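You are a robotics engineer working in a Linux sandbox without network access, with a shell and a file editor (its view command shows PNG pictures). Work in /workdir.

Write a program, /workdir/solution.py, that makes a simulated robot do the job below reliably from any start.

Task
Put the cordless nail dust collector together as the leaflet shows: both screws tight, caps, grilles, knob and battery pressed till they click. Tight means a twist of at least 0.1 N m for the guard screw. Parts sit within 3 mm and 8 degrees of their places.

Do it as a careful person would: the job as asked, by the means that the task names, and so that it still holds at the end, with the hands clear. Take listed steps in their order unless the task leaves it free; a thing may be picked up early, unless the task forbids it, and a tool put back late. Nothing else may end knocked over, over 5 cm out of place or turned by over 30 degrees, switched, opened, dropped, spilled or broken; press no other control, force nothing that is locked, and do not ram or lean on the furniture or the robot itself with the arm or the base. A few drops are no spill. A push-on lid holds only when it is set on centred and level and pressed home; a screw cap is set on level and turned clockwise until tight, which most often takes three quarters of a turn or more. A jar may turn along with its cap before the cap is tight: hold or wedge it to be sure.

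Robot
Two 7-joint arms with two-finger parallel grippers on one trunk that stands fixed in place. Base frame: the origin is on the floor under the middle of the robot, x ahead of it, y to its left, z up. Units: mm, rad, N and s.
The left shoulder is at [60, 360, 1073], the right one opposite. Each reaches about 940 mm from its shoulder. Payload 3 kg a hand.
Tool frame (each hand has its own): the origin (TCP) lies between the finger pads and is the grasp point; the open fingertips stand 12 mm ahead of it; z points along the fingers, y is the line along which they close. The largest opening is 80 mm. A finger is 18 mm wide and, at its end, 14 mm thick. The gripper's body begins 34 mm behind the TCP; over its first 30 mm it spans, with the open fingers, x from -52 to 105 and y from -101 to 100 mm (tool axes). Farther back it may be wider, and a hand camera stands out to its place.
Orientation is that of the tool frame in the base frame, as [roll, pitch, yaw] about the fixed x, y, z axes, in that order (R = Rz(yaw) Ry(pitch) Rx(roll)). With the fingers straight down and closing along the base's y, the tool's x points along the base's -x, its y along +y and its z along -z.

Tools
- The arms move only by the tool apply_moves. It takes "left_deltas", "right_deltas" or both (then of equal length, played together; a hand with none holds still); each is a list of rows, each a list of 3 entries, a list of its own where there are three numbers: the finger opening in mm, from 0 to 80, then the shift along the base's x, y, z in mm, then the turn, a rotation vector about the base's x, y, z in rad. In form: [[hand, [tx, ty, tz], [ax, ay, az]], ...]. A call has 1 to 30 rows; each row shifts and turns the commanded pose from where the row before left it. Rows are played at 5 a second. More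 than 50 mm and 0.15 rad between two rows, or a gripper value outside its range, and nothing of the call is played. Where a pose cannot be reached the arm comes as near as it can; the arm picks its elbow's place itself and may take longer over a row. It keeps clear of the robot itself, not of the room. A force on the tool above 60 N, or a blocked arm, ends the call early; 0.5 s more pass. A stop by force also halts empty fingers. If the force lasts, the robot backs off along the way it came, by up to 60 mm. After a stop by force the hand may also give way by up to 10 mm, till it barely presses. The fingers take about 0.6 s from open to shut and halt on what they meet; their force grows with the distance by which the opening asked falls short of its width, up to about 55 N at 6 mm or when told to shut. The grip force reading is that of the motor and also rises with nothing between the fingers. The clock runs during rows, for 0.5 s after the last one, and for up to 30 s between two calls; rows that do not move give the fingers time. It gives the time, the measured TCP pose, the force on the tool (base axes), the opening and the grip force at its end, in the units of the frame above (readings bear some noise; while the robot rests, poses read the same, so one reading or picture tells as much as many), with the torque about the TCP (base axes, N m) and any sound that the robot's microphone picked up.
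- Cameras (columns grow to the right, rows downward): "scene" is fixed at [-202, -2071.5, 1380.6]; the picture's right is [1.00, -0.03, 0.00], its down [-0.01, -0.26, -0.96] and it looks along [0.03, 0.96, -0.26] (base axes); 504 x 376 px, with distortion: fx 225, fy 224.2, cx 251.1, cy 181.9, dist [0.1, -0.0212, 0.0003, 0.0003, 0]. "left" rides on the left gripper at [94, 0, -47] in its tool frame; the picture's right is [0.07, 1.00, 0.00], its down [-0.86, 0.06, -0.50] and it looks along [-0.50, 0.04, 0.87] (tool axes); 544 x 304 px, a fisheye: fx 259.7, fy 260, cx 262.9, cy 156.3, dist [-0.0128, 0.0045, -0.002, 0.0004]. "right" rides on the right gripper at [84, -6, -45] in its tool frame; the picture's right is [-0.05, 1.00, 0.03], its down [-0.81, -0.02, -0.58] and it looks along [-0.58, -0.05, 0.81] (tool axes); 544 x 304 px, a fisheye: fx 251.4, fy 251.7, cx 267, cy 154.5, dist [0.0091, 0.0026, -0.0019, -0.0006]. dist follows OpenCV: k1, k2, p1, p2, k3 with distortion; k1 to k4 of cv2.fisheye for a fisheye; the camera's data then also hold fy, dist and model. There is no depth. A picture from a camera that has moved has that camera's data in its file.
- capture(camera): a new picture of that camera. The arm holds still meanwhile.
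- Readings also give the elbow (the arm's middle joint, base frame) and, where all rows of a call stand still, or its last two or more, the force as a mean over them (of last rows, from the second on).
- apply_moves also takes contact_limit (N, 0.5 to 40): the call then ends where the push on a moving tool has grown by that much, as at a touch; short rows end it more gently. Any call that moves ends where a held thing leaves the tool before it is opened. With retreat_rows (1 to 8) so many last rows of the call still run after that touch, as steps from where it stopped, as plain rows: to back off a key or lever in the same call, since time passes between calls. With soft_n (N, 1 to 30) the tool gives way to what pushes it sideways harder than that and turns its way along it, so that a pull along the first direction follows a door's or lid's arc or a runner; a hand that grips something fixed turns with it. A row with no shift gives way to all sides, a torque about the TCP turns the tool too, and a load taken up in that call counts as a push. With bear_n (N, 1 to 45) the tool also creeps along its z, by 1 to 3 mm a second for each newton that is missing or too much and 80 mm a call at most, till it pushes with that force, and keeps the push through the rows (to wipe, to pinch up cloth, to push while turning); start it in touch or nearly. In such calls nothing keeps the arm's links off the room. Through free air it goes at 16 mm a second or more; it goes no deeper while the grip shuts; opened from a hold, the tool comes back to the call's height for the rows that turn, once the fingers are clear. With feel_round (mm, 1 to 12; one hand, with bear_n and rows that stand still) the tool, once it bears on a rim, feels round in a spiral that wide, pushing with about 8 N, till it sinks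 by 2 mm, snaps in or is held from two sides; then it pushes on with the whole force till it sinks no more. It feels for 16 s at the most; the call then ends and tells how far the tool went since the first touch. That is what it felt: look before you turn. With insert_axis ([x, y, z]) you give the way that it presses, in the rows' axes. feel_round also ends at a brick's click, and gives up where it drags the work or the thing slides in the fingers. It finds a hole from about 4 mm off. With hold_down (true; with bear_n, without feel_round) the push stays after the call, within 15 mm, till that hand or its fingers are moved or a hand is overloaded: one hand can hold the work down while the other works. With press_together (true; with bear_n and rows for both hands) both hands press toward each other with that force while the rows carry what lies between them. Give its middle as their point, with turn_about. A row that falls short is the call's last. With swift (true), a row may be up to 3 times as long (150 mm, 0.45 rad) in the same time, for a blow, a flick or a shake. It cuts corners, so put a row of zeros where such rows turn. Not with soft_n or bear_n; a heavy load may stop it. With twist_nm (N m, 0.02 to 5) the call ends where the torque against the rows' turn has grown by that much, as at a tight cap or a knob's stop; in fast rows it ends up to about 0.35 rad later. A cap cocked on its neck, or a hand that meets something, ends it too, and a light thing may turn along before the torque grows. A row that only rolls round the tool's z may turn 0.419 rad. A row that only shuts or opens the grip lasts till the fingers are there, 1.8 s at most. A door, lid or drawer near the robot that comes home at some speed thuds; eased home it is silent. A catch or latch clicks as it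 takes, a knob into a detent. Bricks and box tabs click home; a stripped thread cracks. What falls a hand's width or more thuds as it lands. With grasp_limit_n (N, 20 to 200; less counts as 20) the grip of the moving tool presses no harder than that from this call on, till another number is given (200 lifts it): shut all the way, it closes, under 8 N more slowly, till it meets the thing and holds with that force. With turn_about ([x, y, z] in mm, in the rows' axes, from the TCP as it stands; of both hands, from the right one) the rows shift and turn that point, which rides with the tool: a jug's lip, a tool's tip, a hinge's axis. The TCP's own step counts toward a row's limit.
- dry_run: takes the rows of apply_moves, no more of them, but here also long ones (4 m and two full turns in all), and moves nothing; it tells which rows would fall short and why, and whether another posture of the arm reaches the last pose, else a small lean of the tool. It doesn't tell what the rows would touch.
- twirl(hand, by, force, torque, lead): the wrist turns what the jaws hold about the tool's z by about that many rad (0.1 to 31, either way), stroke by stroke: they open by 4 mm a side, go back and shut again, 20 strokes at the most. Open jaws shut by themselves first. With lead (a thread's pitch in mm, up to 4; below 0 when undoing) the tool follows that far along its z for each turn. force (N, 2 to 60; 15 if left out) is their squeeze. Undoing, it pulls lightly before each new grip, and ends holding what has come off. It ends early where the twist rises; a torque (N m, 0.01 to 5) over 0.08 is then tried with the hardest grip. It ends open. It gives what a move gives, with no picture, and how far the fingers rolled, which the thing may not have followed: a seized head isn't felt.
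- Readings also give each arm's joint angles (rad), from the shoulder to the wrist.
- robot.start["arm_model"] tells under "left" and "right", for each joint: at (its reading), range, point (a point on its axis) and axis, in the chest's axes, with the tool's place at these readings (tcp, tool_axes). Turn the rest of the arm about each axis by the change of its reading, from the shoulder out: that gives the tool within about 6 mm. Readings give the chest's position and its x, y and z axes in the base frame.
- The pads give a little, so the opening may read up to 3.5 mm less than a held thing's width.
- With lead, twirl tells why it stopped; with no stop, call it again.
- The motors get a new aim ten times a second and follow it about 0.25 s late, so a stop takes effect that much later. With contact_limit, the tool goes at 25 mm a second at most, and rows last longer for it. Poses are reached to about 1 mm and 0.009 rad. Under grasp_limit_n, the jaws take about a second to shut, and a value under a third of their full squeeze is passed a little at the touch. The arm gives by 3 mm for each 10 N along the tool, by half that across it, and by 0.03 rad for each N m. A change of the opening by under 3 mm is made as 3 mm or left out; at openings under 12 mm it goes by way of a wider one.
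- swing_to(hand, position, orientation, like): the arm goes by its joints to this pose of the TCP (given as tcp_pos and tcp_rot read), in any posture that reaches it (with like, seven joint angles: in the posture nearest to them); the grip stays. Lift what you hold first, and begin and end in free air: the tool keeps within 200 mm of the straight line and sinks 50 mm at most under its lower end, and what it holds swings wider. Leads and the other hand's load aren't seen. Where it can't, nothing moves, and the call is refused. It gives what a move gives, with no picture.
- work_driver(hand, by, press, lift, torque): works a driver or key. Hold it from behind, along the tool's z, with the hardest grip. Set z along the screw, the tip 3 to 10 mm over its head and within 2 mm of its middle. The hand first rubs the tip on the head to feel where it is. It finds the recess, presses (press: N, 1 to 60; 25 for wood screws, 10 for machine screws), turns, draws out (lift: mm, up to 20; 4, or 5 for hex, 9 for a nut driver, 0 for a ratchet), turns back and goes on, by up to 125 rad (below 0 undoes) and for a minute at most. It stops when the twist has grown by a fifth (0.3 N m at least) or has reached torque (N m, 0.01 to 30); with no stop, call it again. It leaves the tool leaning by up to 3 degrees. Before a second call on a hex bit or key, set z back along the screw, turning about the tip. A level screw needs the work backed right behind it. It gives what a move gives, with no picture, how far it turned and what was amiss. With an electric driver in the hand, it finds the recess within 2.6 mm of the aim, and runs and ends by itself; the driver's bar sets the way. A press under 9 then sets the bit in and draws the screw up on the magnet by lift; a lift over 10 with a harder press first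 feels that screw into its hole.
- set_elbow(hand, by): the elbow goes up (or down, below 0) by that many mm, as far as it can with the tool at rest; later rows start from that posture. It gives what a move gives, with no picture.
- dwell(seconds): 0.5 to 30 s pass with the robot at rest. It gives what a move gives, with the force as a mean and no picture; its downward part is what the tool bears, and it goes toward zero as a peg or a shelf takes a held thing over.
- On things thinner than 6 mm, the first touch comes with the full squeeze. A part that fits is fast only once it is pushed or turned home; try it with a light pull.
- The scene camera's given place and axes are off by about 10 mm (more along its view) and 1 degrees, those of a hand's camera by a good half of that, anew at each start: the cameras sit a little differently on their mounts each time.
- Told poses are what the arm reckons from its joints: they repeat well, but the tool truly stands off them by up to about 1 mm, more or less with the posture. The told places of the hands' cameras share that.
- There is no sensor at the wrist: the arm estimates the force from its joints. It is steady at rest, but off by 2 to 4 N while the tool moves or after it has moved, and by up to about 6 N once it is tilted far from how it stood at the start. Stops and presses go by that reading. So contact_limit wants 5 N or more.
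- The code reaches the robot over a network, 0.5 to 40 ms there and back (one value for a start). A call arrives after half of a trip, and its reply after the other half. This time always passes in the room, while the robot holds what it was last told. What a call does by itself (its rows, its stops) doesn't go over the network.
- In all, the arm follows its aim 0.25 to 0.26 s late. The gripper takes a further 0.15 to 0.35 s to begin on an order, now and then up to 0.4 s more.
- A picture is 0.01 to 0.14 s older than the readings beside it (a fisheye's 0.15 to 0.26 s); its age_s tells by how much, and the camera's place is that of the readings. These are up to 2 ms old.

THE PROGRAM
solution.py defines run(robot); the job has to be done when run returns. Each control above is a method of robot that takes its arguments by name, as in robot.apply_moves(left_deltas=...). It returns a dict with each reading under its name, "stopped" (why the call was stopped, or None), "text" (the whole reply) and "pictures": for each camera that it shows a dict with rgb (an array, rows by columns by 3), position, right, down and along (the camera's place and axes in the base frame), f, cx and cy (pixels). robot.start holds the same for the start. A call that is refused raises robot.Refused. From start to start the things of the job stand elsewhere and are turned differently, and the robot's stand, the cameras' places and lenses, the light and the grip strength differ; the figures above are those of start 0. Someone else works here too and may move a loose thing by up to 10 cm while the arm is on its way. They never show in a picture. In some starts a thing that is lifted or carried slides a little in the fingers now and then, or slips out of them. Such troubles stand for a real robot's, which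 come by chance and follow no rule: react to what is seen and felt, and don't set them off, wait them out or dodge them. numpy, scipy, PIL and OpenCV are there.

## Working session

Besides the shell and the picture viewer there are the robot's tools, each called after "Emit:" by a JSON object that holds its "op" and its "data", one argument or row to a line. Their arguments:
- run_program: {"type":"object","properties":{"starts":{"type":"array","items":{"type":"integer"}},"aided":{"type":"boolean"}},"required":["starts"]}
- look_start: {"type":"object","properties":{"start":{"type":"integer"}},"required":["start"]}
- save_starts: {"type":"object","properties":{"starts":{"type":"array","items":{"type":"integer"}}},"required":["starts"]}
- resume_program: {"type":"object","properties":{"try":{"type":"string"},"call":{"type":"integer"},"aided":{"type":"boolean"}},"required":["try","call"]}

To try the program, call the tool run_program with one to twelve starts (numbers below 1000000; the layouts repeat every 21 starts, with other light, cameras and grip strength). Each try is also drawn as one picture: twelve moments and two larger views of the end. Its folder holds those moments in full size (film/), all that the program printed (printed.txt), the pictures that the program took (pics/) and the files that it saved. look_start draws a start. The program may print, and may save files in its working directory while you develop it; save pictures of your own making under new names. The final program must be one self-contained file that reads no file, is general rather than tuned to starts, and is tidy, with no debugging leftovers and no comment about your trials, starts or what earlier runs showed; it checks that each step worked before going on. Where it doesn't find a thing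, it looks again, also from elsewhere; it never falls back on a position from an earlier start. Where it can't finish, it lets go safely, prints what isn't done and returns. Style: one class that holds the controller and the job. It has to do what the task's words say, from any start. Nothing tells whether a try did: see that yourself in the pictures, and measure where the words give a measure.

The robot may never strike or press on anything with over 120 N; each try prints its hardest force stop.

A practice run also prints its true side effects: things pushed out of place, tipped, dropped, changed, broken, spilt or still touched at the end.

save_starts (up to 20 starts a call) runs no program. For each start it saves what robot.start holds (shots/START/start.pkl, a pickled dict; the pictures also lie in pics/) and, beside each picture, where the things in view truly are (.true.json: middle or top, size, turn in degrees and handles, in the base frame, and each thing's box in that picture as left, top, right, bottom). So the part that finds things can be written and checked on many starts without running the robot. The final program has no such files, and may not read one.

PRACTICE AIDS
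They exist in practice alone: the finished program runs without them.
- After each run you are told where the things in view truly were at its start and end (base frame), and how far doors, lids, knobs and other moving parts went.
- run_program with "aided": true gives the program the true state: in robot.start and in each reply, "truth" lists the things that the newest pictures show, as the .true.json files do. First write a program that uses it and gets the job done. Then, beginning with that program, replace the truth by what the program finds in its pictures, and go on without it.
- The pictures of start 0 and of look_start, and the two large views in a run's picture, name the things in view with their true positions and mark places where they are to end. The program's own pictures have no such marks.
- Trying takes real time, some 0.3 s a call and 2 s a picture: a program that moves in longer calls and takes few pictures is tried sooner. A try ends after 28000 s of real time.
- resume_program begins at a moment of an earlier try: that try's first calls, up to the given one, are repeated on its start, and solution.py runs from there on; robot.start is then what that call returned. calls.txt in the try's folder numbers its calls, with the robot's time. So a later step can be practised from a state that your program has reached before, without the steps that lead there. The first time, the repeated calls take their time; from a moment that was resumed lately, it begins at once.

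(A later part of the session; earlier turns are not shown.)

```bash
cd /workdir && sed -n 500,900p solution.py
```

```text
    form = SHAPES[name]
    return Record(name=name, form=form, seats=[shift(*seat) for seat in seats], entry=entry, breadth=breadth, tint=tint,
                  attitudes=attitudes, turned=turned, clicks=clicks, small=form.radius < 20, height=form.hull[:, 2].max(),
                  spins=np.array([turn(Z, a) for a in range(0, 360, 10 if turned else 180)]))


ANY_WAY_UP = (UPRIGHT, ON_SIDE, UPSIDE_DOWN)
FAN = kind_of_part('fan', [(5, -41, -30), (5, 41, -30)], 24, 60, (-150, .45), turned=True)
CAP = kind_of_part('cap', [(5, -41, -11.5), (5, 41, -11.5)], 5.5, 17, (-2, .8), ANY_WAY_UP, turned=True, clicks=True)
GUARD = kind_of_part('guard', [(5, 0, 0)], 7, 86)
SCREW = kind_of_part('screw', [(5, 94, 0), (5, -94, 0)], 4, 11, None, (turn(Y, 74), UPSIDE_DOWN), turned=True)
FILTER = kind_of_part('filter', [(5, 41, 4), (5, -41, 4)], 6, 50, (41, .22))
GRILLE = kind_of_part('grille', [(5, 41, 17), (5, -41, 17)], 7, 50, clicks=True)
BATTERY = kind_of_part('battery', [(69, -40, -24)], 24, 40, (135, .25), (UPRIGHT, ON_SIDE), clicks=True)
KNOB = kind_of_part('knob', [(69, 70, 1.7)], 9.5, 26, None, ANY_WAY_UP, turned=True, clicks=True)
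REST = kind_of_part('rest', [(-66, 0, -9)], 9, 34, (-15, .25), [turn(Y, a) for a in (0, 34, -34, 90, -90, 180)])
DRIVER = kind_of_part('driver', [], 0, 26, (28, .6), [turn(Y, 87.6)], turned=True)


# ---------------------------------------------------------------- finding the parts

PLAN_CELL = 1.5
PLAN = lattice(spread(270, PLAN_CELL) + 40, spread(600, PLAN_CELL), [BOARD + 4]).reshape(361, 801, 3)


def find_housing(view, level):
    """The housing in a picture from high above."""
    poses = [shift(x, y, level) @ turn(Z, yaw) for x in range(620, 900, 80) for y in spread(200, 80) + view.camera[1, 3]
             for yaw in spread(24, 2)]
    poses = sweep([view], SHAPES['housing'], poses, lattice(spread(40, 3), spread(40, 3), [0]), 8)
    return best_fit([view], SHAPES['housing'], poses, (20, 20, 20, .5, .5, 5), reaches=(6, 4, 2.5, 1.5))


def find_leaflet(views, housing):
    """The leaflet's pose. It leans back behind the board, whose edge must not be taken for its foot."""
    screens = [(SHAPES['housing'], housing), (shape(filling(0, 0, 165, 450, TABLE, BOARD + 3)), housing)]
    poses = [housing @ shift(200, y, -50) @ turn(Z, yaw) @ turn(Y, -55) for y in spread(140, 70) for yaw in spread(16, 2)]
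    poses = sweep(views, SHAPES['leaflet'], poses, lattice(spread(32, 2), spread(36, 3), [0]), 6, screens)
    return best_fit(views, SHAPES['leaflet'], poses, (10, 10, .3, .1, .1, 3), screens=screens).pose


def levelled(pose):
    return shift(*pose[:3, 3]) @ turn(Z, np.degrees(np.arctan2(pose[1, 0], pose[0, 0])))


def colours(view, board, things):
    """The view's colours as logarithms, measured against the board's grey."""
    if not hasattr(view, 'colour'):
        points = carry(board, lattice(spread(150, 8), spread(430, 8), [BOARD]))
        pixels, colour = project(view, points), np.log(blur(view.image, .7) + 8)
        bare = in_sight(view, points) & (sample(cover(view, things, 2), pixels) == 0)
        view.colour = colour - np.median(sample(colour, pixels)[bare] if bare.sum() > 20 else colour.reshape(-1, 3), 0)
    return view.colour


def likeness(kind, colour):
    """From 0 to 1: how much the colours are that of the kind of part."""
    chroma = colour @ np.exp(2j * np.pi * np.arange(3) / 3).astype(np.complex64)
    if kind.tint is None:
        return np.clip(2 - np.abs(chroma) / .15, 0, 1) * (np.clip(-colour.mean(-1), 0, 1) if kind is GUARD else 1)
    chroma = chroma * np.exp(-1j * np.radians(kind.tint[0])) / kind.tint[1]
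    return np.clip(chroma.real - 1.3 * np.abs(chroma.imag), 0, 1) * np.clip(3.2 - chroma.real, 0, 1)


def cue(kind, colour, free):
    """A map that peaks where a part of the kind may lie, from colours laid out on the board's plane."""
    size, light, match = kind.breadth / PLAN_CELL, colour.mean(-1), likeness(kind, colour) * free
    if kind.tint or kind is GUARD:
        return blur(match, .3 * size) - cv2.blur(match, (int(2.5 * size),) * 2)
    across, down = np.gradient(light)
    grain = (across + 1j * down) ** 2 * match
    if kind is KNOB:
        grain /= np.abs(grain) + 4e-4
        offsets = lattice(spread(13, 1), spread(13, 1)).reshape(27, 27, 2) @ (1, 1j)
        ring = np.exp(2j * np.angle(offsets) - (np.abs(offsets) - size / 2) ** 2 / 2) / (8 * size)
        roundness = cv2.filter2D(grain.real, -1, ring.real) + cv2.filter2D(grain.imag, -1, ring.imag)
        return blur(cv2.dilate(np.maximum(roundness, 0) ** 2, disc(2)), 1.5) * match
    striped = np.hypot(blur(grain.real, .3 * size), blur(grain.imag, .3 * size))
    if kind is GRILLE:
        return 4 * np.sqrt(striped)
    speckled = np.sqrt(np.maximum(blur(np.abs(grain), .3 * size) - 1.1 * striped, 0))
    return 6 * np.sqrt(speckled * blur(cv2.morphologyEx(light, cv2.MORPH_TOPHAT, disc(4)) * free, .3 * size))


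def likely_spots(kind, views, board, things, area, count):
    """The most promising places for a part of the kind within an area of the plan, apart from the things known."""
    total, weights = np.zeros((2,) + PLAN.shape[:2])
    points = carry(board, PLAN)
    things = [(form, pose) for form, pose in things if kind.small or form is not SHAPES['blocks']]
    for view in views:
        pixels, ray = project(view, points), view.camera[:3, 3] - points
        free = in_picture(view, pixels) & (sample(cover(view, [*things, *view.screens], 2), pixels) == 0)
        weight = (ray[..., 2] * 9e4 / length(ray) ** 3) ** 2 * blur(free, .15 * min(kind.breadth, 30)) ** 6
        total += weight * cue(kind, sample(colours(view, board, things), pixels), free)
        weights += weight
    merit = total / (weights + .05) * area
    spots, least = [], max(.08, .25 * merit.max())
    while len(spots) < count and merit.max() > least:
        peak, cut = np.unravel_index(merit.argmax(), merit.shape), .45 * merit.max()
        around = length(points - points[peak]) < 1.6 * kind.form.radius
        labels = cv2.connectedComponents((around & (merit > cut)).astype(np.uint8))[1]
        blob = labels == labels[peak]
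        spots.append(np.average(points[blob], 0, merit[blob] - cut * (kind.form.radius < 60)))
        merit[blob | (length(points - spots[-1]) < min(1.2 * kind.form.radius + 4, 2 * kind.breadth))] = 0
    return spots


def best_views(views, point, count, things=()):
    seeing = [v for v in views if in_sight(v, point + lattice(*[spread(6, 6)] * 3), things).mean() > .3]
    return sorted(seeing, key=lambda v: length(v.camera[:3, 3] - point))[:count]


def nearby(things, point, distance):
    return [(form, pose) for form, pose in things if length(carry(pose, form.hull) - point).min() < distance]


def purity(kind, views, pose):
    """From 0 to 1: how well the colours inside the part's outline suit its kind."""
    values = np.concatenate([likeness(kind, v.colour[cover(v, [(kind.form, pose)]) > 0]) for v in views])
    return values.sum() / (len(values) + 5)


def clutter(views, thing):
    """How much the pictures glint just outside a thing's outline."""
    halos = [v.glint[cover(v, [thing], 8) > cover(v, [thing], 3)] for v in views]
    return np.mean([halo.sum() / (len(halo) + 1) for halo in halos])


def resting(form, pose, spot, level):
    """The pose moved so that the shape's middle is over the spot and its lowest point at the level."""
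    return shift(*(spot - carry(pose, form.middle))[:2], level - carry(pose, form.hull)[:, 2].min()) @ pose


def lies(form, attitude, yaws, terrain, spot):
    """The poses in which the shape comes to rest near the spot when it is let down in the attitude."""
    around = spread(form.radius + 16, 3)
    count = 6 * (np.ptp(headroom(terrain, 0, spot + lattice(around, around, [0]))) > 3)
    angles = np.minimum(9, 800 / np.ptp(carry(attitude, form.hull), axis=0)[1::-1])
    tilts = np.array([twist([0, 0, 0, *steps * angles, 0]) for steps in lattice(spread(count, 1), spread(count, 1))])
    places, found = cells(spot + lattice(spread(16, 8), spread(16, 8), [0])) - cells(spot), {}
    for yaw in yaws:
        poses = turn(Z, yaw) @ tilts @ attitude @ shift(*-form.middle)
        points = spot + carry_each(poses, form.sparse)[:, None]
        falls = (np.float32(points[..., 2]) - terrain[0].take(cells(points) + places[:, None], mode='clip')).min(-1)
        for place, lowest in enumerate((carry_each(poses, form.balance[None])[..., 2] - falls).argmin(0)):
            for tilt in (lowest, len(tilts) // 2):
                found[yaw, tilt, round(falls[tilt, place] / 4)] = shift(*spot - falls[tilt, place] * Z) @ poses[tilt]
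    return list(found.values())


def likeliest(kind, views, things, fits, otherwise):
    """The best of the fits that have the kind's colours and lie outside the other things."""
    core = (kind.form.sparse + kind.form.balance) / 2
    fits = [fit for fit in fits if purity(kind, views, fit.pose) > (.12 if kind is DRIVER else .3)
            and all(inside(*thing, carry(fit.pose, core)).mean() < .2 for thing in things)]
    return max([otherwise, *fits], key=lambda fit: fit.evidence)


def examine(kind, views, board, things, terrain, spot, span):
    """The best fit of a part of the kind within the span of the spot, over all the ways in which it can lie."""
    for view in views:
        colours(view, board, things)
    form, views = kind.form, best_views(views, spot + 12 * Z * (not kind.small), 5, things)
    things, fits = nearby(things, spot, form.radius + 60), []
    if form.shiny:
        metal = [thing for thing in things if thing[0] is DRIVER.form]
        beside = [thing for thing in things if not hidden(*thing, spot, spot[None] - 50 * Z).any()]
        views = [altered(v, glint=v.glint * (cover(v, metal, 11) + cover(v, beside, 2) == 0)) for v in views]
    shifts = lattice(*[spread(span, .6 + .018 * form.radius)] * 2, [0])
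    freedom = (4, 4, .7, .5, .5, 10) if kind.small else (4, 4, 3, 5, 5, 6)
    for attitude in kind.attitudes if views else []:
        yaws = np.arange(0, 360 if kind.turned else 180, min(15, 300 / form.radius))
        poses = lies(form, attitude, [0] if kind.turned and abs(attitude[2, 2]) > .99 else yaws, terrain, spot)
        if kind in (GUARD, REST):
            poses = sorted(poses, key=lambda pose: -purity(kind, views[:2], pose))[:16 + len(poses) // 12]
        fits.append(best_fit(views, form, sweep(views[:3], form, poses, shifts, 2 + len(poses) // 60, things), freedom, screens=things))
        if form.shiny:
            fits[-1].share -= 2.2 * clutter(views, (form, fits[-1].pose))
    return likeliest(kind, views[:3], things, fits, Record(pose=shift(*spot), share=0, evidence=-np.inf))


def fit_askew(kind, views, things, fit):
    """A better fit near the given one, if the part turns out to lie steeply tilted."""
    form, best = kind.form, fit
    things = nearby(things, fit.pose[:3, 3], form.radius + 60)
    for span, step, reach in ((90, 15, 15), (14, 7, 6)):
        middle = shift(*carry(best.pose, form.middle))
        poses = [middle @ twist(np.r_[0, 0, length(tilt[:2]) / 7, tilt]) @ inverse(middle) @ best.pose
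                 for tilt in lattice(spread(span, step), spread(span, step), spread(7, 7)) if length(tilt) < 1.15 * span]
        poses = sweep(views, form, poses, lattice(*[spread(reach, reach / 8)] * 3), 10, things)
        best = likeliest(kind, views, things, [refine(views, form, pose, (4, 4, 4, 8, 8, 8), screens=things) for pose in poses], best)
    return best if best.evidence > 1.2 * fit.evidence else fit


def fit_in_seat(kind, views, seat, things):
    """The fit of a part that is in the seat, or on its way into it."""
    depth = kind.entry / 2
    return follow(views, kind.form, shift(0, 0, depth) @ seat, (1, 1, depth), [0], (.7, .7, 1, 1, 1, 1), things)


def settled(kind, pose, board):
    """The pose set exactly on the board or the table, if it nearly rests there."""
    ups = np.array([(attitude @ spin)[2, :3] for attitude in kind.attitudes for spin in kind.spins]) @ pose[:3, :3].T
    up = ups[ups[:, 2].argmax()]
    upright = turn(unit(np.cross(up, Z)), angle_between(up, Z)) @ pose
    for level in (BOARD, TABLE):
        exact = resting(kind.form, upright, carry(pose, kind.form.middle), board[2, 3] + level)
        if length(carry(exact, kind.form.hull) - carry(pose, kind.form.hull)).max() < 3.5 + kind.form.radius / 80:
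            return exact
    return pose


def label_up(views, pose, things):
    """The battery's pose, turned end for end if its lettering is not at the top."""
    lettering = 0
    for view, face in itertools.product(views, BOTH):
        ends = [carry(pose, lattice([10 * face], spread(22, .5), 23 + end * np.arange(9, 19, .5))) for end in BOTH]
        ray = view.camera[:3, 3] - pose[:3, 3]
        facing = face * unit(ray) @ pose[:3, 0]
        if facing > .3 and all(in_sight(view, end[::37], things).all() for end in ends):
            top, bottom = (sample(view.image, project(view, end))[:, 0].std() for end in ends)
            lettering += facing * (top - bottom)
    return pose if lettering >= 0 else pose @ shift(0, 0, 46) @ turn(X, 180)


# ---------------------------------------------------------------- where a hand can go

SIDE = {'left': 1, 'right': -1}
DOWN = turn(Y, 180)
REACH, FINGERTIP = 12, 12.5
SPARE = 8
CAMERA = np.array([88, 0, -45])
MAP_CORNER, MAP_SIZE = np.array([200, -900]), np.array([1100, 1700])


def sheet(x_from, x_to, half_y, z, step=10):
    return lattice(np.linspace(x_from, x_to, int((x_to - x_from) / step) + 2),
                   np.linspace(-half_y, half_y, int(2 * half_y / step) + 2), [z])


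BODY = np.vstack([sheet(-19, 19, 104, -33.5), lattice((-30, 30), spread(100, 14), [-100]),
                  sheet(-52, -24, 17, -44), sheet(-53, -52, 17, -77), sheet(76, 103, 22, -42), sheet(110, 111, 22, -62),
                  lattice((-34, 34), (-88, -60, 60, 88), [-125]),
                  [turn(Z, a)[:3, 0] * 47 - Z * z for a in range(0, 360, 30) for z in (104, 135, 170, 220, 280)]])
FINGER = np.vstack([lattice(spread(9, 3), np.linspace(0, 14.5 + SPARE / 2, 7), [FINGERTIP])]
                   + [lattice(spread(9.5, 4.75), (0, back / 2, back), [z])
                      for z, back in ((5, 20), (-3, 22), (-12, 26), (-24, 30))])


def finger_points(widths):
    """Points of both fingers, over their way from a little open to shut on the widths."""
    one = FINGER + np.multiply.outer(widths, Y / 2)[..., None, :]
    return np.concatenate([one, one * (1, -1, 1)], -2)


def carry_each(poses, points):
    return points @ poses[:, :3, :3].transpose(0, 2, 1) + poses[:, None, :3, 3]


def make_terrain(things, table):
    """The height of the things over each square mm of the table, as it is and widened by several margins.

    A further layer tells how bad each place is for something to fall on.
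    """
    heights = np.full(MAP_SIZE, table, np.float32)
    for form, pose in things:
        back = inverse(pose)
        rise = SLABS @ back[:3, 2] + 1e-9
        for solid in form.solids:
            corners = np.clip(carry(pose, solid.hull)[:, :2] - MAP_CORNER, 0, MAP_SIZE - 2).astype(int)
            window = tuple(slice(a, b + 2) for a, b in zip(corners.min(0), corners.max(0)))
            start = ((np.moveaxis(np.mgrid[window], 0, -1) + MAP_CORNER) @ back[:3, :2].T + back[:3, 3]) @ SLABS.T
            near, far = (solid.low - .5 - start) / rise, (solid.high + .5 - start) / rise
            bottom, top = np.minimum(near, far).max(-1), np.maximum(near, far).min(-1)
            heights[window] = np.maximum(heights[window], np.where(bottom < top, top, 0))
    relief = heights - np.float32(table + BOARD - TABLE)
    hazard = cv2.blur(np.clip(relief / 15, 0, 1), (30, 30)) + cv2.blur(np.clip(-relief, 0, 4), (80, 80))
    return {'hazard': hazard, **{margin: cv2.dilate(heights, disc(margin)) for margin in (0, 2, 4, 6, 9, 15)}}


def cells(points):
    x, y = ((points[..., axis] - (MAP_CORNER[axis] - .5)).astype(int) for axis in (0, 1))
    return x * MAP_SIZE[1] + y


def headroom(terrain, margin, points):
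    """How far the points are above whatever stands within the margin of them."""
    return points[..., 2] - terrain[margin].take(cells(points), mode='clip')


def strain(terrain, shoulder, tools):
    """How awkward the arm's easiest posture is at each pose of the tool; infinite where it has none."""
    roll = np.arange(-195, 106, 7.5)
    sine, cosine = np.sin(np.radians(roll))[:, None], np.cos(np.radians(roll))[:, None]
    x, y, z, place = (tools[:, None, :3, column] for column in range(4))
    outward = -cosine * x - np.sign(shoulder[1]) * sine * y
    wrist = place - 207 * z - 88 * outward
    span, line = length(wrist - shoulder), unit(wrist - shoulder)
    crook = np.arccos(np.clip((392.8 ** 2 + span ** 2 - 326.6 ** 2) / (2 * 392.8 * span), -1, 1)) + .2116
    ahead, aside = dot(line, z), dot(line, outward)
    opening = np.cos(crook) / np.hypot(ahead, aside)
    room = headroom(terrain, 15, wrist[..., None, :] + lattice((-25, 25), (-25, 25), [0])).min(-1)
    costs = []
    for branch in BOTH:
        bend = np.arctan2(aside, ahead) + branch * np.arccos(np.minimum(opening, 1))
        forearm = np.cos(bend)[..., None] * z + np.sin(bend)[..., None] * outward
        elbow = line * np.cos(crook)[..., None] - forearm
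        swivel = angle_between(elbow, Z - line * line[..., 2:])
        winding = angle_between(np.cross(z, outward), np.cross(line, elbow))
        cost = ((swivel / 70) ** 2 + (winding / 150) ** 2 + np.maximum(winding - 105, 0) / 2 + ((roll + 45) / 170) ** 4
                + (np.maximum(span - 665, 0) / 28) ** 2 + 4 * np.maximum(.3 - bend, 0))
        possible = (opening < 1) & (span < 711) & (swivel < 75) & (winding < 145) & (bend > -.3) & (room > 65)
        costs.append(np.where(possible, cost, np.inf).min(1))
    return np.minimum(*costs)


def crowding(terrain, tools, widths):
    """How close the hand comes to things at each pose of the tool; infinite where it would touch."""
    body, tips = carry_each(tools, BODY), carry_each(tools, finger_points(widths))
    cost = np.zeros(len(tools))
    for penalty, beside_tips, beside_body, below_body in ((np.inf, 2, 6, 1.5), (2.5, 4, 9, 3.5), (.6, 6, 15, 10)):
        cost[headroom(terrain, beside_body, body).min(1) < below_body] += penalty
        cost[headroom(terrain, beside_tips, tips).min(1) < -3] += penalty
    return cost


def appraise(terrain, shoulders, tools, widths, floors=0):
    """For each arm, the cost of each pose of the tool. The fingertips must stay above the floors."""
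    costs = np.full((len(shoulders), len(tools)), np.inf)
    lowest = tools[:, 2, 3] - dot(np.abs(tools[:, 2, :3]), np.stack(np.broadcast_arrays(9, widths / 2 + 14, FINGERTIP), -1))
    candidates = np.flatnonzero((tools[:, 2, 2] < -.24) & (np.abs(tools[:, 2, 1]) < .6) & (lowest > floors - .4))
    for batch in np.array_split(candidates, len(candidates) // 1000 + 1):
        cost = crowding(terrain, tools[batch], widths[batch]) + 1.5 * (1 + tools[batch, 2, 2]) + 2 * np.abs(tools[batch, 2, 1])
        batch, cost = batch[np.isfinite(cost)], cost[np.isfinite(cost)]
        for arm, shoulder in enumerate(shoulders):
            costs[arm, batch] = cost + strain(terrain, shoulder, tools[batch])
    return costs


def way_out(tool):
    """The most upward direction that runs along the fingers' pads."""
    return unit(Z - tool[:3, 1] * tool[2, 1])


def lean_and_yaw(tool):
    """Splits the tool's turn into a lean from straight down and a yaw."""
    lean = unit(np.cross(-Z, tool[:3, 2])) * angle_between(-Z, tool[:3, 2])
    return lean, rotation_of(twist(np.r_[0, 0, 0, -lean]) @ tool @ DOWN)[2]


def easy_yaw(shoulder, point):
    """The yaw at which the wrist is in the middle of its range, with the tool at the point."""
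    away = point - shoulder
    return np.degrees(np.arctan2(away[1], away[0])) - 45 * np.sign(shoulder[1])


def route(shoulder, start, goal):
    """Poses from start to goal, along which the wrist turns the way that its range allows."""
    ends = []
    for tool in (start, goal):
        (lean, yaw), middle = lean_and_yaw(tool), easy_yaw(shoulder, tool[:3, 3])
        ends.append(np.r_[tool[:3, 3], lean, (yaw - middle + 180) % 360 - 180 + middle])
    count = int(max(length((ends[1] - ends[0])[:3]) / 42, length((ends[1] - ends[0])[3:]) / 7)) + 1
    return np.array([twist(values) @ turn(Z, values[6]) @ DOWN for values in np.linspace(*ends, 4 * count + 1)])


def flight(terrain, shoulder, start, goal, points, load, floor):
    """Poses that take the points of the hand and of its load up, over the floor and all things, and down to the goal.

    A load stays low, and over the bare board where it can.
    """
    tools = route(shoulder, start, goal)
    bows = lattice(spread(90, 30), spread(90, 30), [0])[:, None] * np.sin(np.linspace(0, np.pi, len(tools)))[:, None]
    hazards = terrain['hazard'].take(cells(carry_each(tools, load) + bows[:, :, None]), mode='clip').sum(-1) / max(len(load), 1)
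    costs = length(bows).max(1) / 15 + dot(hazards[:, 1:] + .15, length(np.diff(tools[:, :3, 3] + bows, axis=1)))
    apart = np.abs(np.subtract.outer(*[np.arange(len(tools))] * 2))
    for bow in bows[[*costs.argsort(), len(bows) // 2]]:
        way = tools.copy()
        way[:, :3, 3] += bow
        swept = carry_each(way, np.vstack([points, load]))
        room = np.minimum(headroom(terrain, 15, swept) - 14, swept[..., 2] - floor).min(1)
        room[[0, -1]] = np.minimum(room[[0, -1]], 0 if len(load) else np.inf)
        needed = (way[:, 2, 3] - room - 9 * np.maximum(apart - (3 if len(load) else 6), 0)).max(1)
        way[:, 2, 3] = needed if len(load) else np.maximum(way[:, 2, 3], needed)
        if np.isfinite(strain(terrain, shoulder, way[4:-1:4])).all():
            break
    return [way[0]] * int(way[0, 2, 3] > start[2, 3]) + [*way[::4], way[-1], goal]


def between(start, goal, count):
    """Evenly spaced poses after start up to goal."""
    change = np.r_[goal[:3, 3] - start[:3, 3], rotation_of(goal @ inverse(start))]
    return [shift(*start[:3, 3]) @ twist(change * k / count) @ shift(*-start[:3, 3]) @ start for k in range(1, count + 1)]


def steps(start, goal, stride=48., swing=8.4):
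    count = max(length((goal - start)[:3, 3]) / stride, length(rotation_of(goal @ inverse(start))) / swing)
    return between(start, goal, int(count) + 1)


def within_reach(terrain, shoulder, tool):
```

```bash
cd /workdir && sed -n 900,1300p solution.py
```

```text
def within_reach(terrain, shoulder, tool):
    """The tool's pose, drawn toward the shoulder until the arm gets there with ease."""
    inward = unit((shoulder - tool[:3, 3]) * (1, 1, 0))
    tools = np.array([shift(*inward * distance) @ tool for distance in range(0, 250, 10)])
    return tools[(strain(terrain, shoulder, tools) + np.arange(len(tools))).argmin()]


def cheapest(costs, choices):
    arm, best = np.unravel_index(costs.argmin(), costs.shape)
    return Record(cost=costs.min(), arm=arm, choice=choices[best])


def viewpoints(terrain, shoulders, target, radius, floor, ridge):
    """An arm, and two poses of its tool side by side from which its camera has a clear, close look at the target.

    Where the direction of a ridge is given, they stand well to either side of it.
    """
    options = lattice((0, 15, 30), range(0, 360, 20), (0, 15), (.42, .75), np.array([95, 110, 130, 160]) + .8 * radius)
    tools = np.array([shift(*target) @ turn(Y, -lean) @ turn(Z, yaw) @ turn(Y, pitch) @ DOWN
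                      @ shift(*distance * (slant * X - Z) - CAMERA) for lean, yaw, pitch, slant, distance in options])
    pairs = [tools @ shift(0, (27 + .3 * radius + 50 * length(ridge)) * side, 0) for side in BOTH]
    sight = carry_each(tools, CAMERA[None])[:, 0] - target
    costs = np.tile(.035 * length(sight) + (angle_between(sight, Z) / 25) ** 2 + 6 * (tools[:, :3, 1] @ ridge) ** 2,
                    (len(shoulders), 1))
    for poses in pairs:
        swept = carry_each(poses, np.vstack([BODY, finger_points(80)]))
        rays = target + (carry_each(poses, CAMERA[None]) - target) * np.linspace(.3, 1, 12)[:, None]
        clear = (headroom(terrain, 15, swept).min(1) > 14) & (swept[..., 2].min(1) > floor)
        costs += np.where(clear, 0, np.inf) + sum(2 * (headroom(terrain, m, rays).min(1) < 0) for m in (0, 9, 15))
        costs += [strain(terrain, shoulder, poses) / 3 for shoulder in shoulders]
    return cheapest(costs, np.stack(pairs, 1))


def pressing(terrain, shoulders, point, aims):
    """An arm, and a pose of its tool that sets the shut fingertips on the point."""
    options = lattice((0, 8, 16, 26), range(0, 360, 15))
    tools = np.array([shift(*point) @ turn(Z, yaw) @ turn(Y, side * lean) @ shift(-8.5 * side * (lean > 0), 0, REACH) @ DOWN
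                      for side in BOTH for lean, yaw in options])
    effort = [length(tools[:, :3, 3] - aim[:3, 3]) / 300 + angle_between(tools[:, :3, 0], aim[:3, 0]) / 120 for aim in aims]
    return cheapest(appraise(terrain, shoulders, tools, np.zeros(len(tools))) + effort + np.tile(options[:, 0], 2) / 8, tools)


def pushing(terrain, shoulder, board, block, way):
    """A pose of the tool that sets the shut fingers beside a block of the board, to push it that way along x."""
    low, high = block.hull.min(0), block.hull.max(0)
    options = lattice((5, 8, 11), spread((high - low)[1] / 2 + 2, 6), range(0, 360, 90))
    sideways, lopsided = options[:, 2] % 180 > 0, np.abs(np.abs(options[:, 1] + (low + high)[1] / 2) - 238)
    tools = np.array([board @ shift((low if way > 0 else high)[0] - way * (gap + 9.5 + 11 * thick), (low + high)[1] / 2 + y,
                                    BOARD + FINGERTIP + 2.5) @ turn(Z, yaw) @ DOWN for (gap, y, yaw), thick in zip(options, sideways)])
    return cheapest(appraise(terrain, [shoulder], tools, np.zeros(len(tools))) + .1 * options[:, 0] + .02 * lopsided + sideways, tools)


def onlooking(terrain, shoulder, target, busy):
    """Two poses from which a hand watches the target from different sides while the other hand is busy above it."""
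    tools = np.array([shift(*target) @ turn(Z, yaw) @ shift(-100, 0, 110) @ turn(Y, -38) @ DOWN for yaw in range(0, 360, 10)])
    points = np.vstack([BODY, finger_points(80)[::5]])
    gaps = np.array([cdist(swept, carry(busy, points)).min() for swept in carry_each(tools, points)])
    costs = appraise(terrain, [shoulder], tools, np.full(len(tools), 80))[0] + np.where(gaps > 45, 100 / gaps, np.inf)
    costs += angle_between(tools[:, :2, 2], (target - shoulder)[:2] - 400 * np.sign(shoulder[1]) * Y[:2]) ** 2 / 2000
    pairs = np.array([(first, (first + apart) % 36) for first in range(36) for apart in (7, 5, 3)])
    return cheapest((costs[pairs].sum(1) + np.tile((0, 1, 5), 36))[None], tools[pairs])


def meeting(terrain, shoulders, place, across):
    """Poses in which two tools face each other at the place. across leads from the first to the second."""
    tools = [shift(*place) @ turn(Z, heading) @ turn(X, 90 * np.sign(shoulders[0][1])) @ turn(Z, roll)
             for heading in spread(30, 15) for roll in range(0, 360, 15)]
    pairs = np.array([(tool, tool @ across @ spin) for tool in tools for spin in HALF_TURNS])
    return cheapest(sum(strain(terrain, shoulder, pairs[:, arm] @ shift(0, 0, -back))
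                        for arm, shoulder in enumerate(shoulders) for back in (0, 90))[None], pairs)


# ---------------------------------------------------------------- how to hold and move a part

def grip(tool, width, cost, seats=True):
    """A way to hold a part, with the camera on either side. seats: it is exact enough to seat the part."""
    return [Record(tool=tool @ DOWN @ turn(Z, a), width=width, cost=cost, seats=seats) for a in (0, 180)]


def leaning_grips(width, floor, leans, frame=np.eye(4), cost=0.):
    """Grips across the part's axis, leaning toward x, with the fingers' low corner at the floor."""
    corners = np.interp(leans, (0, 15, 30, 45, 70), (9, 7, 5, 4.5, -1))
    return [g for lean, corner in zip(leans, corners) for g in
            grip(frame @ shift(corner, 0, floor) @ turn(Y, lean) @ shift(-9, 0, FINGERTIP), width, cost + min(lean, 30) / 25)]


def tumbling_grips(width, height, floor):
    leans = (0, 10, 20, 32, 44, 56, 68)
    return (leaning_grips(width, floor, leans) + leaning_grips(width, floor, leans, shift(0, 0, height) @ UPSIDE_DOWN)
            + grip(shift(FINGERTIP - 6, 0, height / 2) @ ON_SIDE, width, 1.5))


GRIPS = {
    'fan': leaning_grips(18, 9, (0, 10, 20, 32)),
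    'cap': tumbling_grips(17, 10, 1.3),
    'guard': leaning_grips(8, 11, (0, 10, 20, 32, 42)),
    'screw': leaning_grips(11, 11.2, [0]) + grip(shift(-4.6, 0, 8.8) @ turn(Y, 74) @ shift(-9, 0, FINGERTIP), 11, 1) + [
        g for yaw in range(0, 360, 18) for lean, corner in ((0, 9), (10, 5), (32, 4)) for g in
        grip(turn(Y, -74) @ shift(10, 0, -2) @ turn(Z, yaw) @ shift(corner, 0, 0) @ turn(Y, lean)
             @ shift(-9, 0, FINGERTIP), 11 + 5 * abs(np.sin(np.radians(yaw))),
             5.6 - .4 * corner + 3 * abs(np.sin(np.radians(yaw))), False)]
    + leaning_grips(11, .8, (0, 15, 26, 38, 48), shift(0, 0, 15) @ UPSIDE_DOWN @ shift(-3.5, 0, 0)),
    'filter': leaning_grips(70, 9.5, (0, 10, 20, 32, 42), turn(Z, 90)) + leaning_grips(50, 6, (0, 10, 20, 32, 42)),
    'grille': leaning_grips(56, 4.5, (0, 10, 20, 32, 42)) + leaning_grips(76, 3, (0, 10, 20, 32, 42), turn(Z, 90), 4),
    'battery': leaning_grips(60, 30, (0, 10, 20, 32, 45, 58, 70, 76)) + grip(shift(7, 0, 23) @ ON_SIDE, 60, 0, False)
    + grip(shift(7, 0, 23) @ ON_SIDE @ turn(Z, 90), 46, 0, False) + leaning_grips(20, 30, (0, 15, 30), turn(Z, 90)),
    'knob': tumbling_grips(26, 16, 4),
    'rest': [g for roll, width in ((0, 34), (90, 24), (180, 34)) for depth in (18, 10) for y in (0, 20, -20) if y or roll < 180
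             for yaw, leans in ((90, (0, 15)), (-90, [15])) for g in
             leaning_grips(width, 29 - width / 2 - depth, leans, shift(0, y, 21) @ turn(Y, roll) @ turn(Z, yaw), (abs(y) + 18 - depth) / 15)],
    'driver': [g for lean in (50, 56, 62) for z in (166, 172) for g in
               grip(shift(0, 0, z) @ turn(Y, -lean) @ shift(0, 0, 3), 33, (lean - 50) / 8)[:1]]
    + [g for lean in (70, 90, 110) for z, width in ((114, 27), (150, 32), (170, 33)) for g in
       grip(shift(0, 0, z) @ turn(Y, -lean) @ shift(0, 0, 5), width, (abs(lean - 90) + abs(z - 150)) / 20, False)],
}
TOPPLING = {'cap': (0, 10, -10, 20, -20), 'knob': (0, 10, -10, 20, -20), 'battery': (0, 7, -7), 'rest': (0, 15, -15, 31, -31),
            'screw': (0, 30, 40)}
RELAY_COST = 4
HALF_TURNS = np.array([turn(Z, 0), turn(Z, 180)])


def free_spots(terrain, board, count=12):
    """The middles of the widest bare patches of the board, except behind the housing."""
    points = carry(board, lattice(np.arange(-174, 166, 2), spread(444, 2), [BOARD])).reshape(170, -1, 3)
    room = cv2.distanceTransform((np.abs(headroom(terrain, 0, points)) < 2.5).astype(np.uint8), cv2.DIST_L2, 5) * 2
    room[130:, 130:-130] = 0
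    spots = []
    while len(spots) < count and room.max() > 24:
        spots.append(points[np.unravel_index(room.argmax(), room.shape)])
        room[length(points - spots[-1]) < 85] = 0
    return spots


def stop(pose, landings=None, cost=0., seat=False, barred=()):
    """A pose that a part can rest in, the poses from which it settles there, and the arms that may not bring it."""
    return Record(pose=pose, landings=landings or [pose], cost=cost, seat=seat, barred=list(barred))


def relays(kind, terrain, board):
    """The stops on the bare board where the part can be set down and taken anew."""
    stops, level = [], board[2, 3] + BOARD
    for spot, attitude in itertools.product(free_spots(terrain, board, 18), kind.attitudes[:1 if kind is SCREW else None]):
        brink = max(*np.abs(carry(inverse(board), spot)[:2]) - (85, 360), 0) / 25
        for yaw in range(0, 360 if kind.turned or attitude is ON_SIDE else 180, 30 if kind.form.radius < 60 else 15):
            pose = resting(kind.form, board @ turn(Z, yaw) @ attitude, spot, level)
            footprint = carry(pose, kind.form.sparse) * (1, 1, 0) + level * Z
            if headroom(terrain, 9, footprint).min() > -2.5 and headroom(terrain, 0, footprint).max() < 2.5:
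                tilts = TOPPLING.get(kind.name, [0])[:1 if kind is REST and attitude[2, 2] > .99 else None]
                stops.append(stop(pose, [resting(kind.form, pose @ turn(Y, a), spot, level) for a in tilts],
                                  RELAY_COST + (headroom(terrain, 15, footprint).min() < -2.5) + brink))
    return stops


def holds(kind, terrain, shoulders, groups, spins):
    """For each group of a part's poses, each arm and each grip: the least cost, and the pose that has it."""
    grips = GRIPS[kind.name]
    poses = np.array([pose @ spin for group in groups for pose in group for spin in spins])
    floors = np.repeat([carry(pose, kind.form.hull)[:, 2].min() for group in groups for pose in group], len(spins) * len(grips))
    tilts = np.repeat([angle_between(pose[:3, 2], group[0][:3, 2]) for group in groups for pose in group], len(spins))
    tools = (poses[:, None] @ np.array([g.tool for g in grips])).reshape(-1, 4, 4)
    costs = appraise(terrain, shoulders, tools, np.tile([g.width for g in grips], len(poses)), floors)
    costs = costs.reshape(len(shoulders), len(poses), -1) + tilts[:, None] / 12
    ends = np.cumsum([0] + [len(group) * len(spins) for group in groups])
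    return (np.array([costs[:, a:b].min(1) for a, b in zip(ends, ends[1:])]),
            np.array([poses[a + costs[:, a:b].argmin(1)] for a, b in zip(ends, ends[1:])]))


def picks(kind, terrain, shoulders, pose):
    """For each arm and each grip: the least cost of taking the part, and its pose once the fingers have shut.

    The shutting fingers can roll the wrist rest a little.
    """
    rolls = (0, 10, -10, 20, -20) if kind is REST and pose[2, 2] < .99 else [0]
    costs, poses = holds(kind, terrain, shoulders, [[pose @ shift(0, 0, 21) @ turn(Y, a) @ shift(0, 0, -21) for a in rolls]], kind.spins)
    return costs[0], poses[0]


def dragging(kind, terrain, shoulders, pose, board):
    """The direction in which a hemmed-in part comes within the hands' grasp soonest."""
    ways, hull = np.array([(board @ turn(Z, angle))[:3, 0] for angle in range(0, 360, 30)]), carry(pose, kind.form.sparse)
    costs, least = np.full((1, len(ways)), np.inf), min(headroom(terrain, 0, hull).min(), 0) - 3
    for index, way in enumerate(ways):
        for distance in (12, 24, 45, 75):
            if distance > 8 * costs.min() or headroom(terrain, 0, hull + np.arange(3, distance, 3)[:, None, None] * way).min() < least:
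                break
            cost = picks(kind, terrain, shoulders, shift(*distance * way) @ pose)[0].min() + distance / 8
            costs[0, index] = min(costs[0, index], cost)
    return cheapest(costs, ways)


def next_hop(kind, terrain, shoulders, start, goal, stops, doubts, aside=False):
    """The first pick and place on the cheapest way from start to goal, by way of any of the stops.

    doubts adds a cost for each arm and grip at the start. With aside, the hop must end on a stop.
    """
    grips, places = GRIPS[kind.name], [goal] + stops
    costs, poses = {}, {}
    for action, groups in (('take', [[s.pose] for s in places]), ('put', [s.landings for s in places])):
        found = [holds(kind, terrain, shoulders, some, spins) for some, spins in
                 ((groups[:1], kind.spins), (groups[1:], HALF_TURNS)) if some]
        costs[action], poses[action] = (np.concatenate(column) for column in zip(*found))
    costs['put'] += [[[s.cost + (g.cost if g.seats or not s.seat else np.inf) for g in grips]] for s in places]
    costs['put'][0, goal.barred] = np.inf
    remaining = np.r_[0, np.full(len(stops), 50. if aside else np.inf)]
    for _ in range(3):
        onward = (costs['put'] + remaining[:, None, None]).min(0)
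        remaining = np.minimum(remaining, (costs['take'] + onward).min((1, 2)))
    remaining[0] = np.inf if aside else 0
    first, spun = picks(kind, terrain, shoulders, start)
    total = first + doubts + costs['put'] + remaining[:, None, None]
    place, arm, way = np.unravel_index(total.argmin(), total.shape)
    return Record(cost=total.min(), arm=arm, way=way, grip=grips[way], start=spun[arm, way],
                  end=poses['put'][place, arm, way], stop=places[place])


def driver_stroke(terrain, shoulder, head, held, bearing):
    """The poses of the screwdriver, its tip on a screw's head, along a good quarter of a clockwise turn.

    The fingers point about bearing degrees inward of the arm's own direction, which keeps the wrist bent.
    """
    poses = head @ DRIVER.spins[::-1]
    tools = poses @ inverse(held)
    best = carry(turn(Z, -bearing * np.sign(shoulder[1])), head[:3, 3] - shoulder)
    costs = appraise(terrain, [shoulder], tools, np.full(36, 33))[0] + (angle_between(tools[:, :2, 2], best[:2]) / 60) ** 2
    strokes = (np.arange(36)[:, None] + np.arange(11)) % 36
    return cheapest(costs[strokes].mean(1)[None], poses[strokes])


# ---------------------------------------------------------------- the controller and the job

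PARTS = (FAN, CAP, GUARD, SCREW, FILTER, GRILLE, BATTERY, KNOB, REST)
FLAT_TOPPED = (FILTER, GRILLE, BATTERY, REST)
SEARCH_ORDER = (DRIVER, REST, FAN, BATTERY, FILTER, GUARD, GRILLE, CAP, KNOB, SCREW)
SURVEY = ((-96, 360, 155, 0, 14), (-96, 110, 135, 0, 15), (0, 53, 130, 90, 12), (81, 110, 130, 170, 19), (67, 360, 145, 165, 24))
CLEAR, SURE, LIKELY = .6, .52, .4
ATTEMPTS = 6
THREAD, PITCH = 7, 1
FIRM, TIGHT = .46, .3


def middle_of(part):
    return carry(part.pose, part.kind.form.middle)


def ridge_of(part):
    """The line that a part has to be seen from both sides of, or zero."""
    if part.kind in (CAP, KNOB):
        return np.cross(Z, part.pose[:3, 2])
    return part.pose[:3, :3] @ (Y * (part.kind is REST) + Z * (part.kind is DRIVER))


class Setback(Exception):
    """A step did not go as planned."""


class Assembler:
    """Drives the two arms, keeps track of where everything is, and builds the dust collector."""

    def __init__(self, robot):
        self.robot, self.reading, self.sounds = robot, robot.start, []
        self.hands = [Record(name=name, side=side, offset=np.zeros(3), correction=np.eye(4), opening=80., load=None,
                             shoulder=robot.start['chest position'] + np.array([60., 360 * side, 0]),
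                             parking=shift(600, 520 * side, 1010) @ DOWN) for name, side in SIDE.items()]
        for hand in self.hands:
            hand.aim = self.tool(hand)
            hand.mount = inverse(hand.aim) @ told_pose(robot.start['pictures'][hand.name])
            hand.posture = self.read(hand, 'joint angles')
        self.shoulders = [hand.shoulder for hand in self.hands]
        self.housing = self.board = self.leaflet = None
        self.parts, self.doubts, self.places, self.map = [], {}, {}, Record(key=None)
        self.vanished, self.jammed = [], False

    # ------------------------------------------------------------ moving

    def read(self, hand, name):
        return np.array(self.reading[f'{hand.name}_{name}'], float)

    def tool(self, hand):
        pose = shift(*self.read(hand, 'tcp_pos') + hand.offset)
        pose[:3, :3] = Rotation.from_euler('xyz', self.read(hand, 'tcp_rot')).as_matrix()
        return pose

    def rows(self, hand, poses):
        """The rows that lead through the poses. The robot takes them in tenths of a mm."""
        rows = []
        for pose in poses:
            step, swing = (pose - hand.aim)[:3, 3].round(1), np.radians(rotation_of(pose @ inverse(hand.aim))).round(4)
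            rows.append([float(hand.opening), step.tolist(), swing.tolist()])
            hand.aim = twist(np.r_[hand.aim[:3, 3] + step, np.degrees(swing)]) @ shift(*-hand.aim[:3, 3]) @ hand.aim
        return rows

    def play(self, *tracks, **options):
        """Plays the rows of one hand or of both. Tells whether they were played to the end."""
        for first in range(0, len(tracks[0][1]), 30):
            self.reading = self.robot.apply_moves(
                **{f'{hand.name}_deltas': rows[first:first + 30] for hand, rows in tracks}, **options)
            text, stopped = self.reading['text'], self.reading['stopped']
            self.sounds += re.findall('snap|click|pop|crack', ' '.join(re.findall('heard:.*', text)))
            if stopped or 'out of reach' in text or 'bear_n' in options:
                for hand, _ in tracks:
                    hand.aim = self.tool(hand)
                if 'left the tool' in text:
                    self.lose(tracks[0][0])
                return False
        return True

    def lose(self, hand):
        """Notes about where the hand's load has fallen."""
        part, hand.load = hand.load, None
        if part:
            pose = self.tool(hand) @ part.held
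            part.pose = shift(0, 0, 5 - headroom(self.terrain(part), 0, carry(pose, part.kind.form.middle))) @ pose
        raise Setback('it slipped out of the fingers')

    def move(self, hand, *goals, stride=48.):
        """Goes through free air by way of the goals and comes to rest. Tells whether the tool got there."""
        rows = [row for goal in (*goals, goals[-1]) for row in self.rows(hand, steps(hand.aim, goal, stride))]
        self.play((hand, rows))
        error = inverse(goals[-1]) @ self.tool(hand)
        hand.aim = hand.aim @ twist(.35 * untwist(inverse(hand.aim) @ self.tool(hand)))
        hand.unloaded = self.read(hand, 'ft_force')
        return length(error[:3, 3]) < 5 and length(rotation_of(error)) < 2.5

    def lower(self, hand, distance, stride=5., limit=8, up=Z):
        """Goes straight down until the tool meets something. Tells how much of the distance is left."""
        goal = shift(*-distance * up) @ hand.aim
        if not self.play((hand, self.rows(hand, steps(hand.aim, goal, stride))), contact_limit=limit):
            hand.aim = shift(*up * (up @ (hand.aim - goal)[:3, 3])) @ goal
        return up @ (self.tool(hand) - goal)[:3, 3]

    def lift(self, hand, distance, up=Z):
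        self.play((hand, self.rows(hand, steps(hand.aim, shift(*distance * up) @ hand.aim, 12))))

    def press(self, hand, force, deepest, ease=True):
        """Pushes down until the force is reached, something clicks or the tool is at the deepest height.

        The arm stretches outward under the load, so the push is aimed a little toward its shoulder.
        Tells the lowest height that the tool reached.
        """
        inward = unit((hand.shoulder - hand.aim[:3, 3]) * (1, 1, 0))
        begun, heard, push = hand.aim, len(self.sounds), np.zeros(3)
        while push[2] < force - 2 and len(self.sounds) == heard and self.tool(hand)[2, 3] > deepest and (begun - hand.aim)[2, 3] < 70:
            step = np.clip((force - push[2]) / 3, 1, 4) * (.19 * inward - Z) + np.clip(push * (.12, .12, 0), -1, 1)
            if not self.play((hand, self.rows(hand, [shift(*step) @ hand.aim]))):
                break
            push = self.read(hand, 'ft_force') - hand.unloaded
        reached = self.tool(hand)[2, 3]
        if ease:
            self.play((hand, self.rows(hand, steps(hand.aim, shift(0, 0, reached - begun[2, 3]) @ begun, 10))))
        return reached

    def feel_round(self, hand):
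        self.play((hand, self.rows(hand, [hand.aim] * 3)), bear_n=12, feel_round=3, insert_axis=[0, 0, -1])

    def set_fingers(self, hand, opening, **options):
        hand.opening = min(opening, 80)
        self.play((hand, self.rows(hand, [hand.aim] * 2)), **options)

    def fly(self, hand, goal):
        points = np.vstack([BODY, finger_points(self.read(hand, 'width')), finger_points(hand.opening)])
        load, floor, stride = np.zeros((0, 3)), self.ceiling(), 48
        if hand.load:
            load, floor, stride = carry(hand.load.held, hand.load.kind.form.sparse), self.board[2, 3] + BOARD + 27, 25
        return self.move(hand, *flight(self.terrain(), hand.shoulder, hand.aim, goal, points, load, floor), stride=stride)

    def unwind(self, hand):
        """Brings the arm to its parking place in its first posture."""
        raised = shift(0, 0, max(self.ceiling() + 215 - hand.aim[2, 3], 0)) @ hand.aim
        for tool in (raised, shift(*raised[:3, 3]) @ DOWN, hand.parking):
            self.move(hand, *route(hand.shoulder, hand.aim, tool)[::4])
            with suppress(self.robot.Refused):
                self.reading = self.robot.swing_to(hand=hand.name, position=hand.parking[:3, 3].tolist(),
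                                                   orientation=[np.pi, 0, np.pi], like=hand.posture.tolist())
                hand.aim = self.tool(hand)
                return
        raise Setback('the arm is stuck')

    def park(self, hand):
        if length((hand.aim - hand.parking)[:3, 3]) > 10:
            if not self.fly(hand, hand.parking) or np.abs(self.read(hand, 'joint angles') - hand.posture).max() > 1.5:
                self.unwind(hand)

    def travel(self, hand, goal, alone=True):
        """Takes the hand over all things to the goal, with the other hand out of the way."""
        if alone:
            self.park(self.other(hand))
        if not self.fly(hand, goal):
            self.unwind(hand)
            if not self.fly(hand, goal):
                raise Setback('the arm does not get there')

    @staticmethod
    def feasible(plan):
        if not np.isfinite(plan.cost):
            raise Setback('no hand can get at it')
        return plan

    def other(self, hand):
        return self.hands[hand is self.hands[0]]

    # ------------------------------------------------------------ what stands where
```

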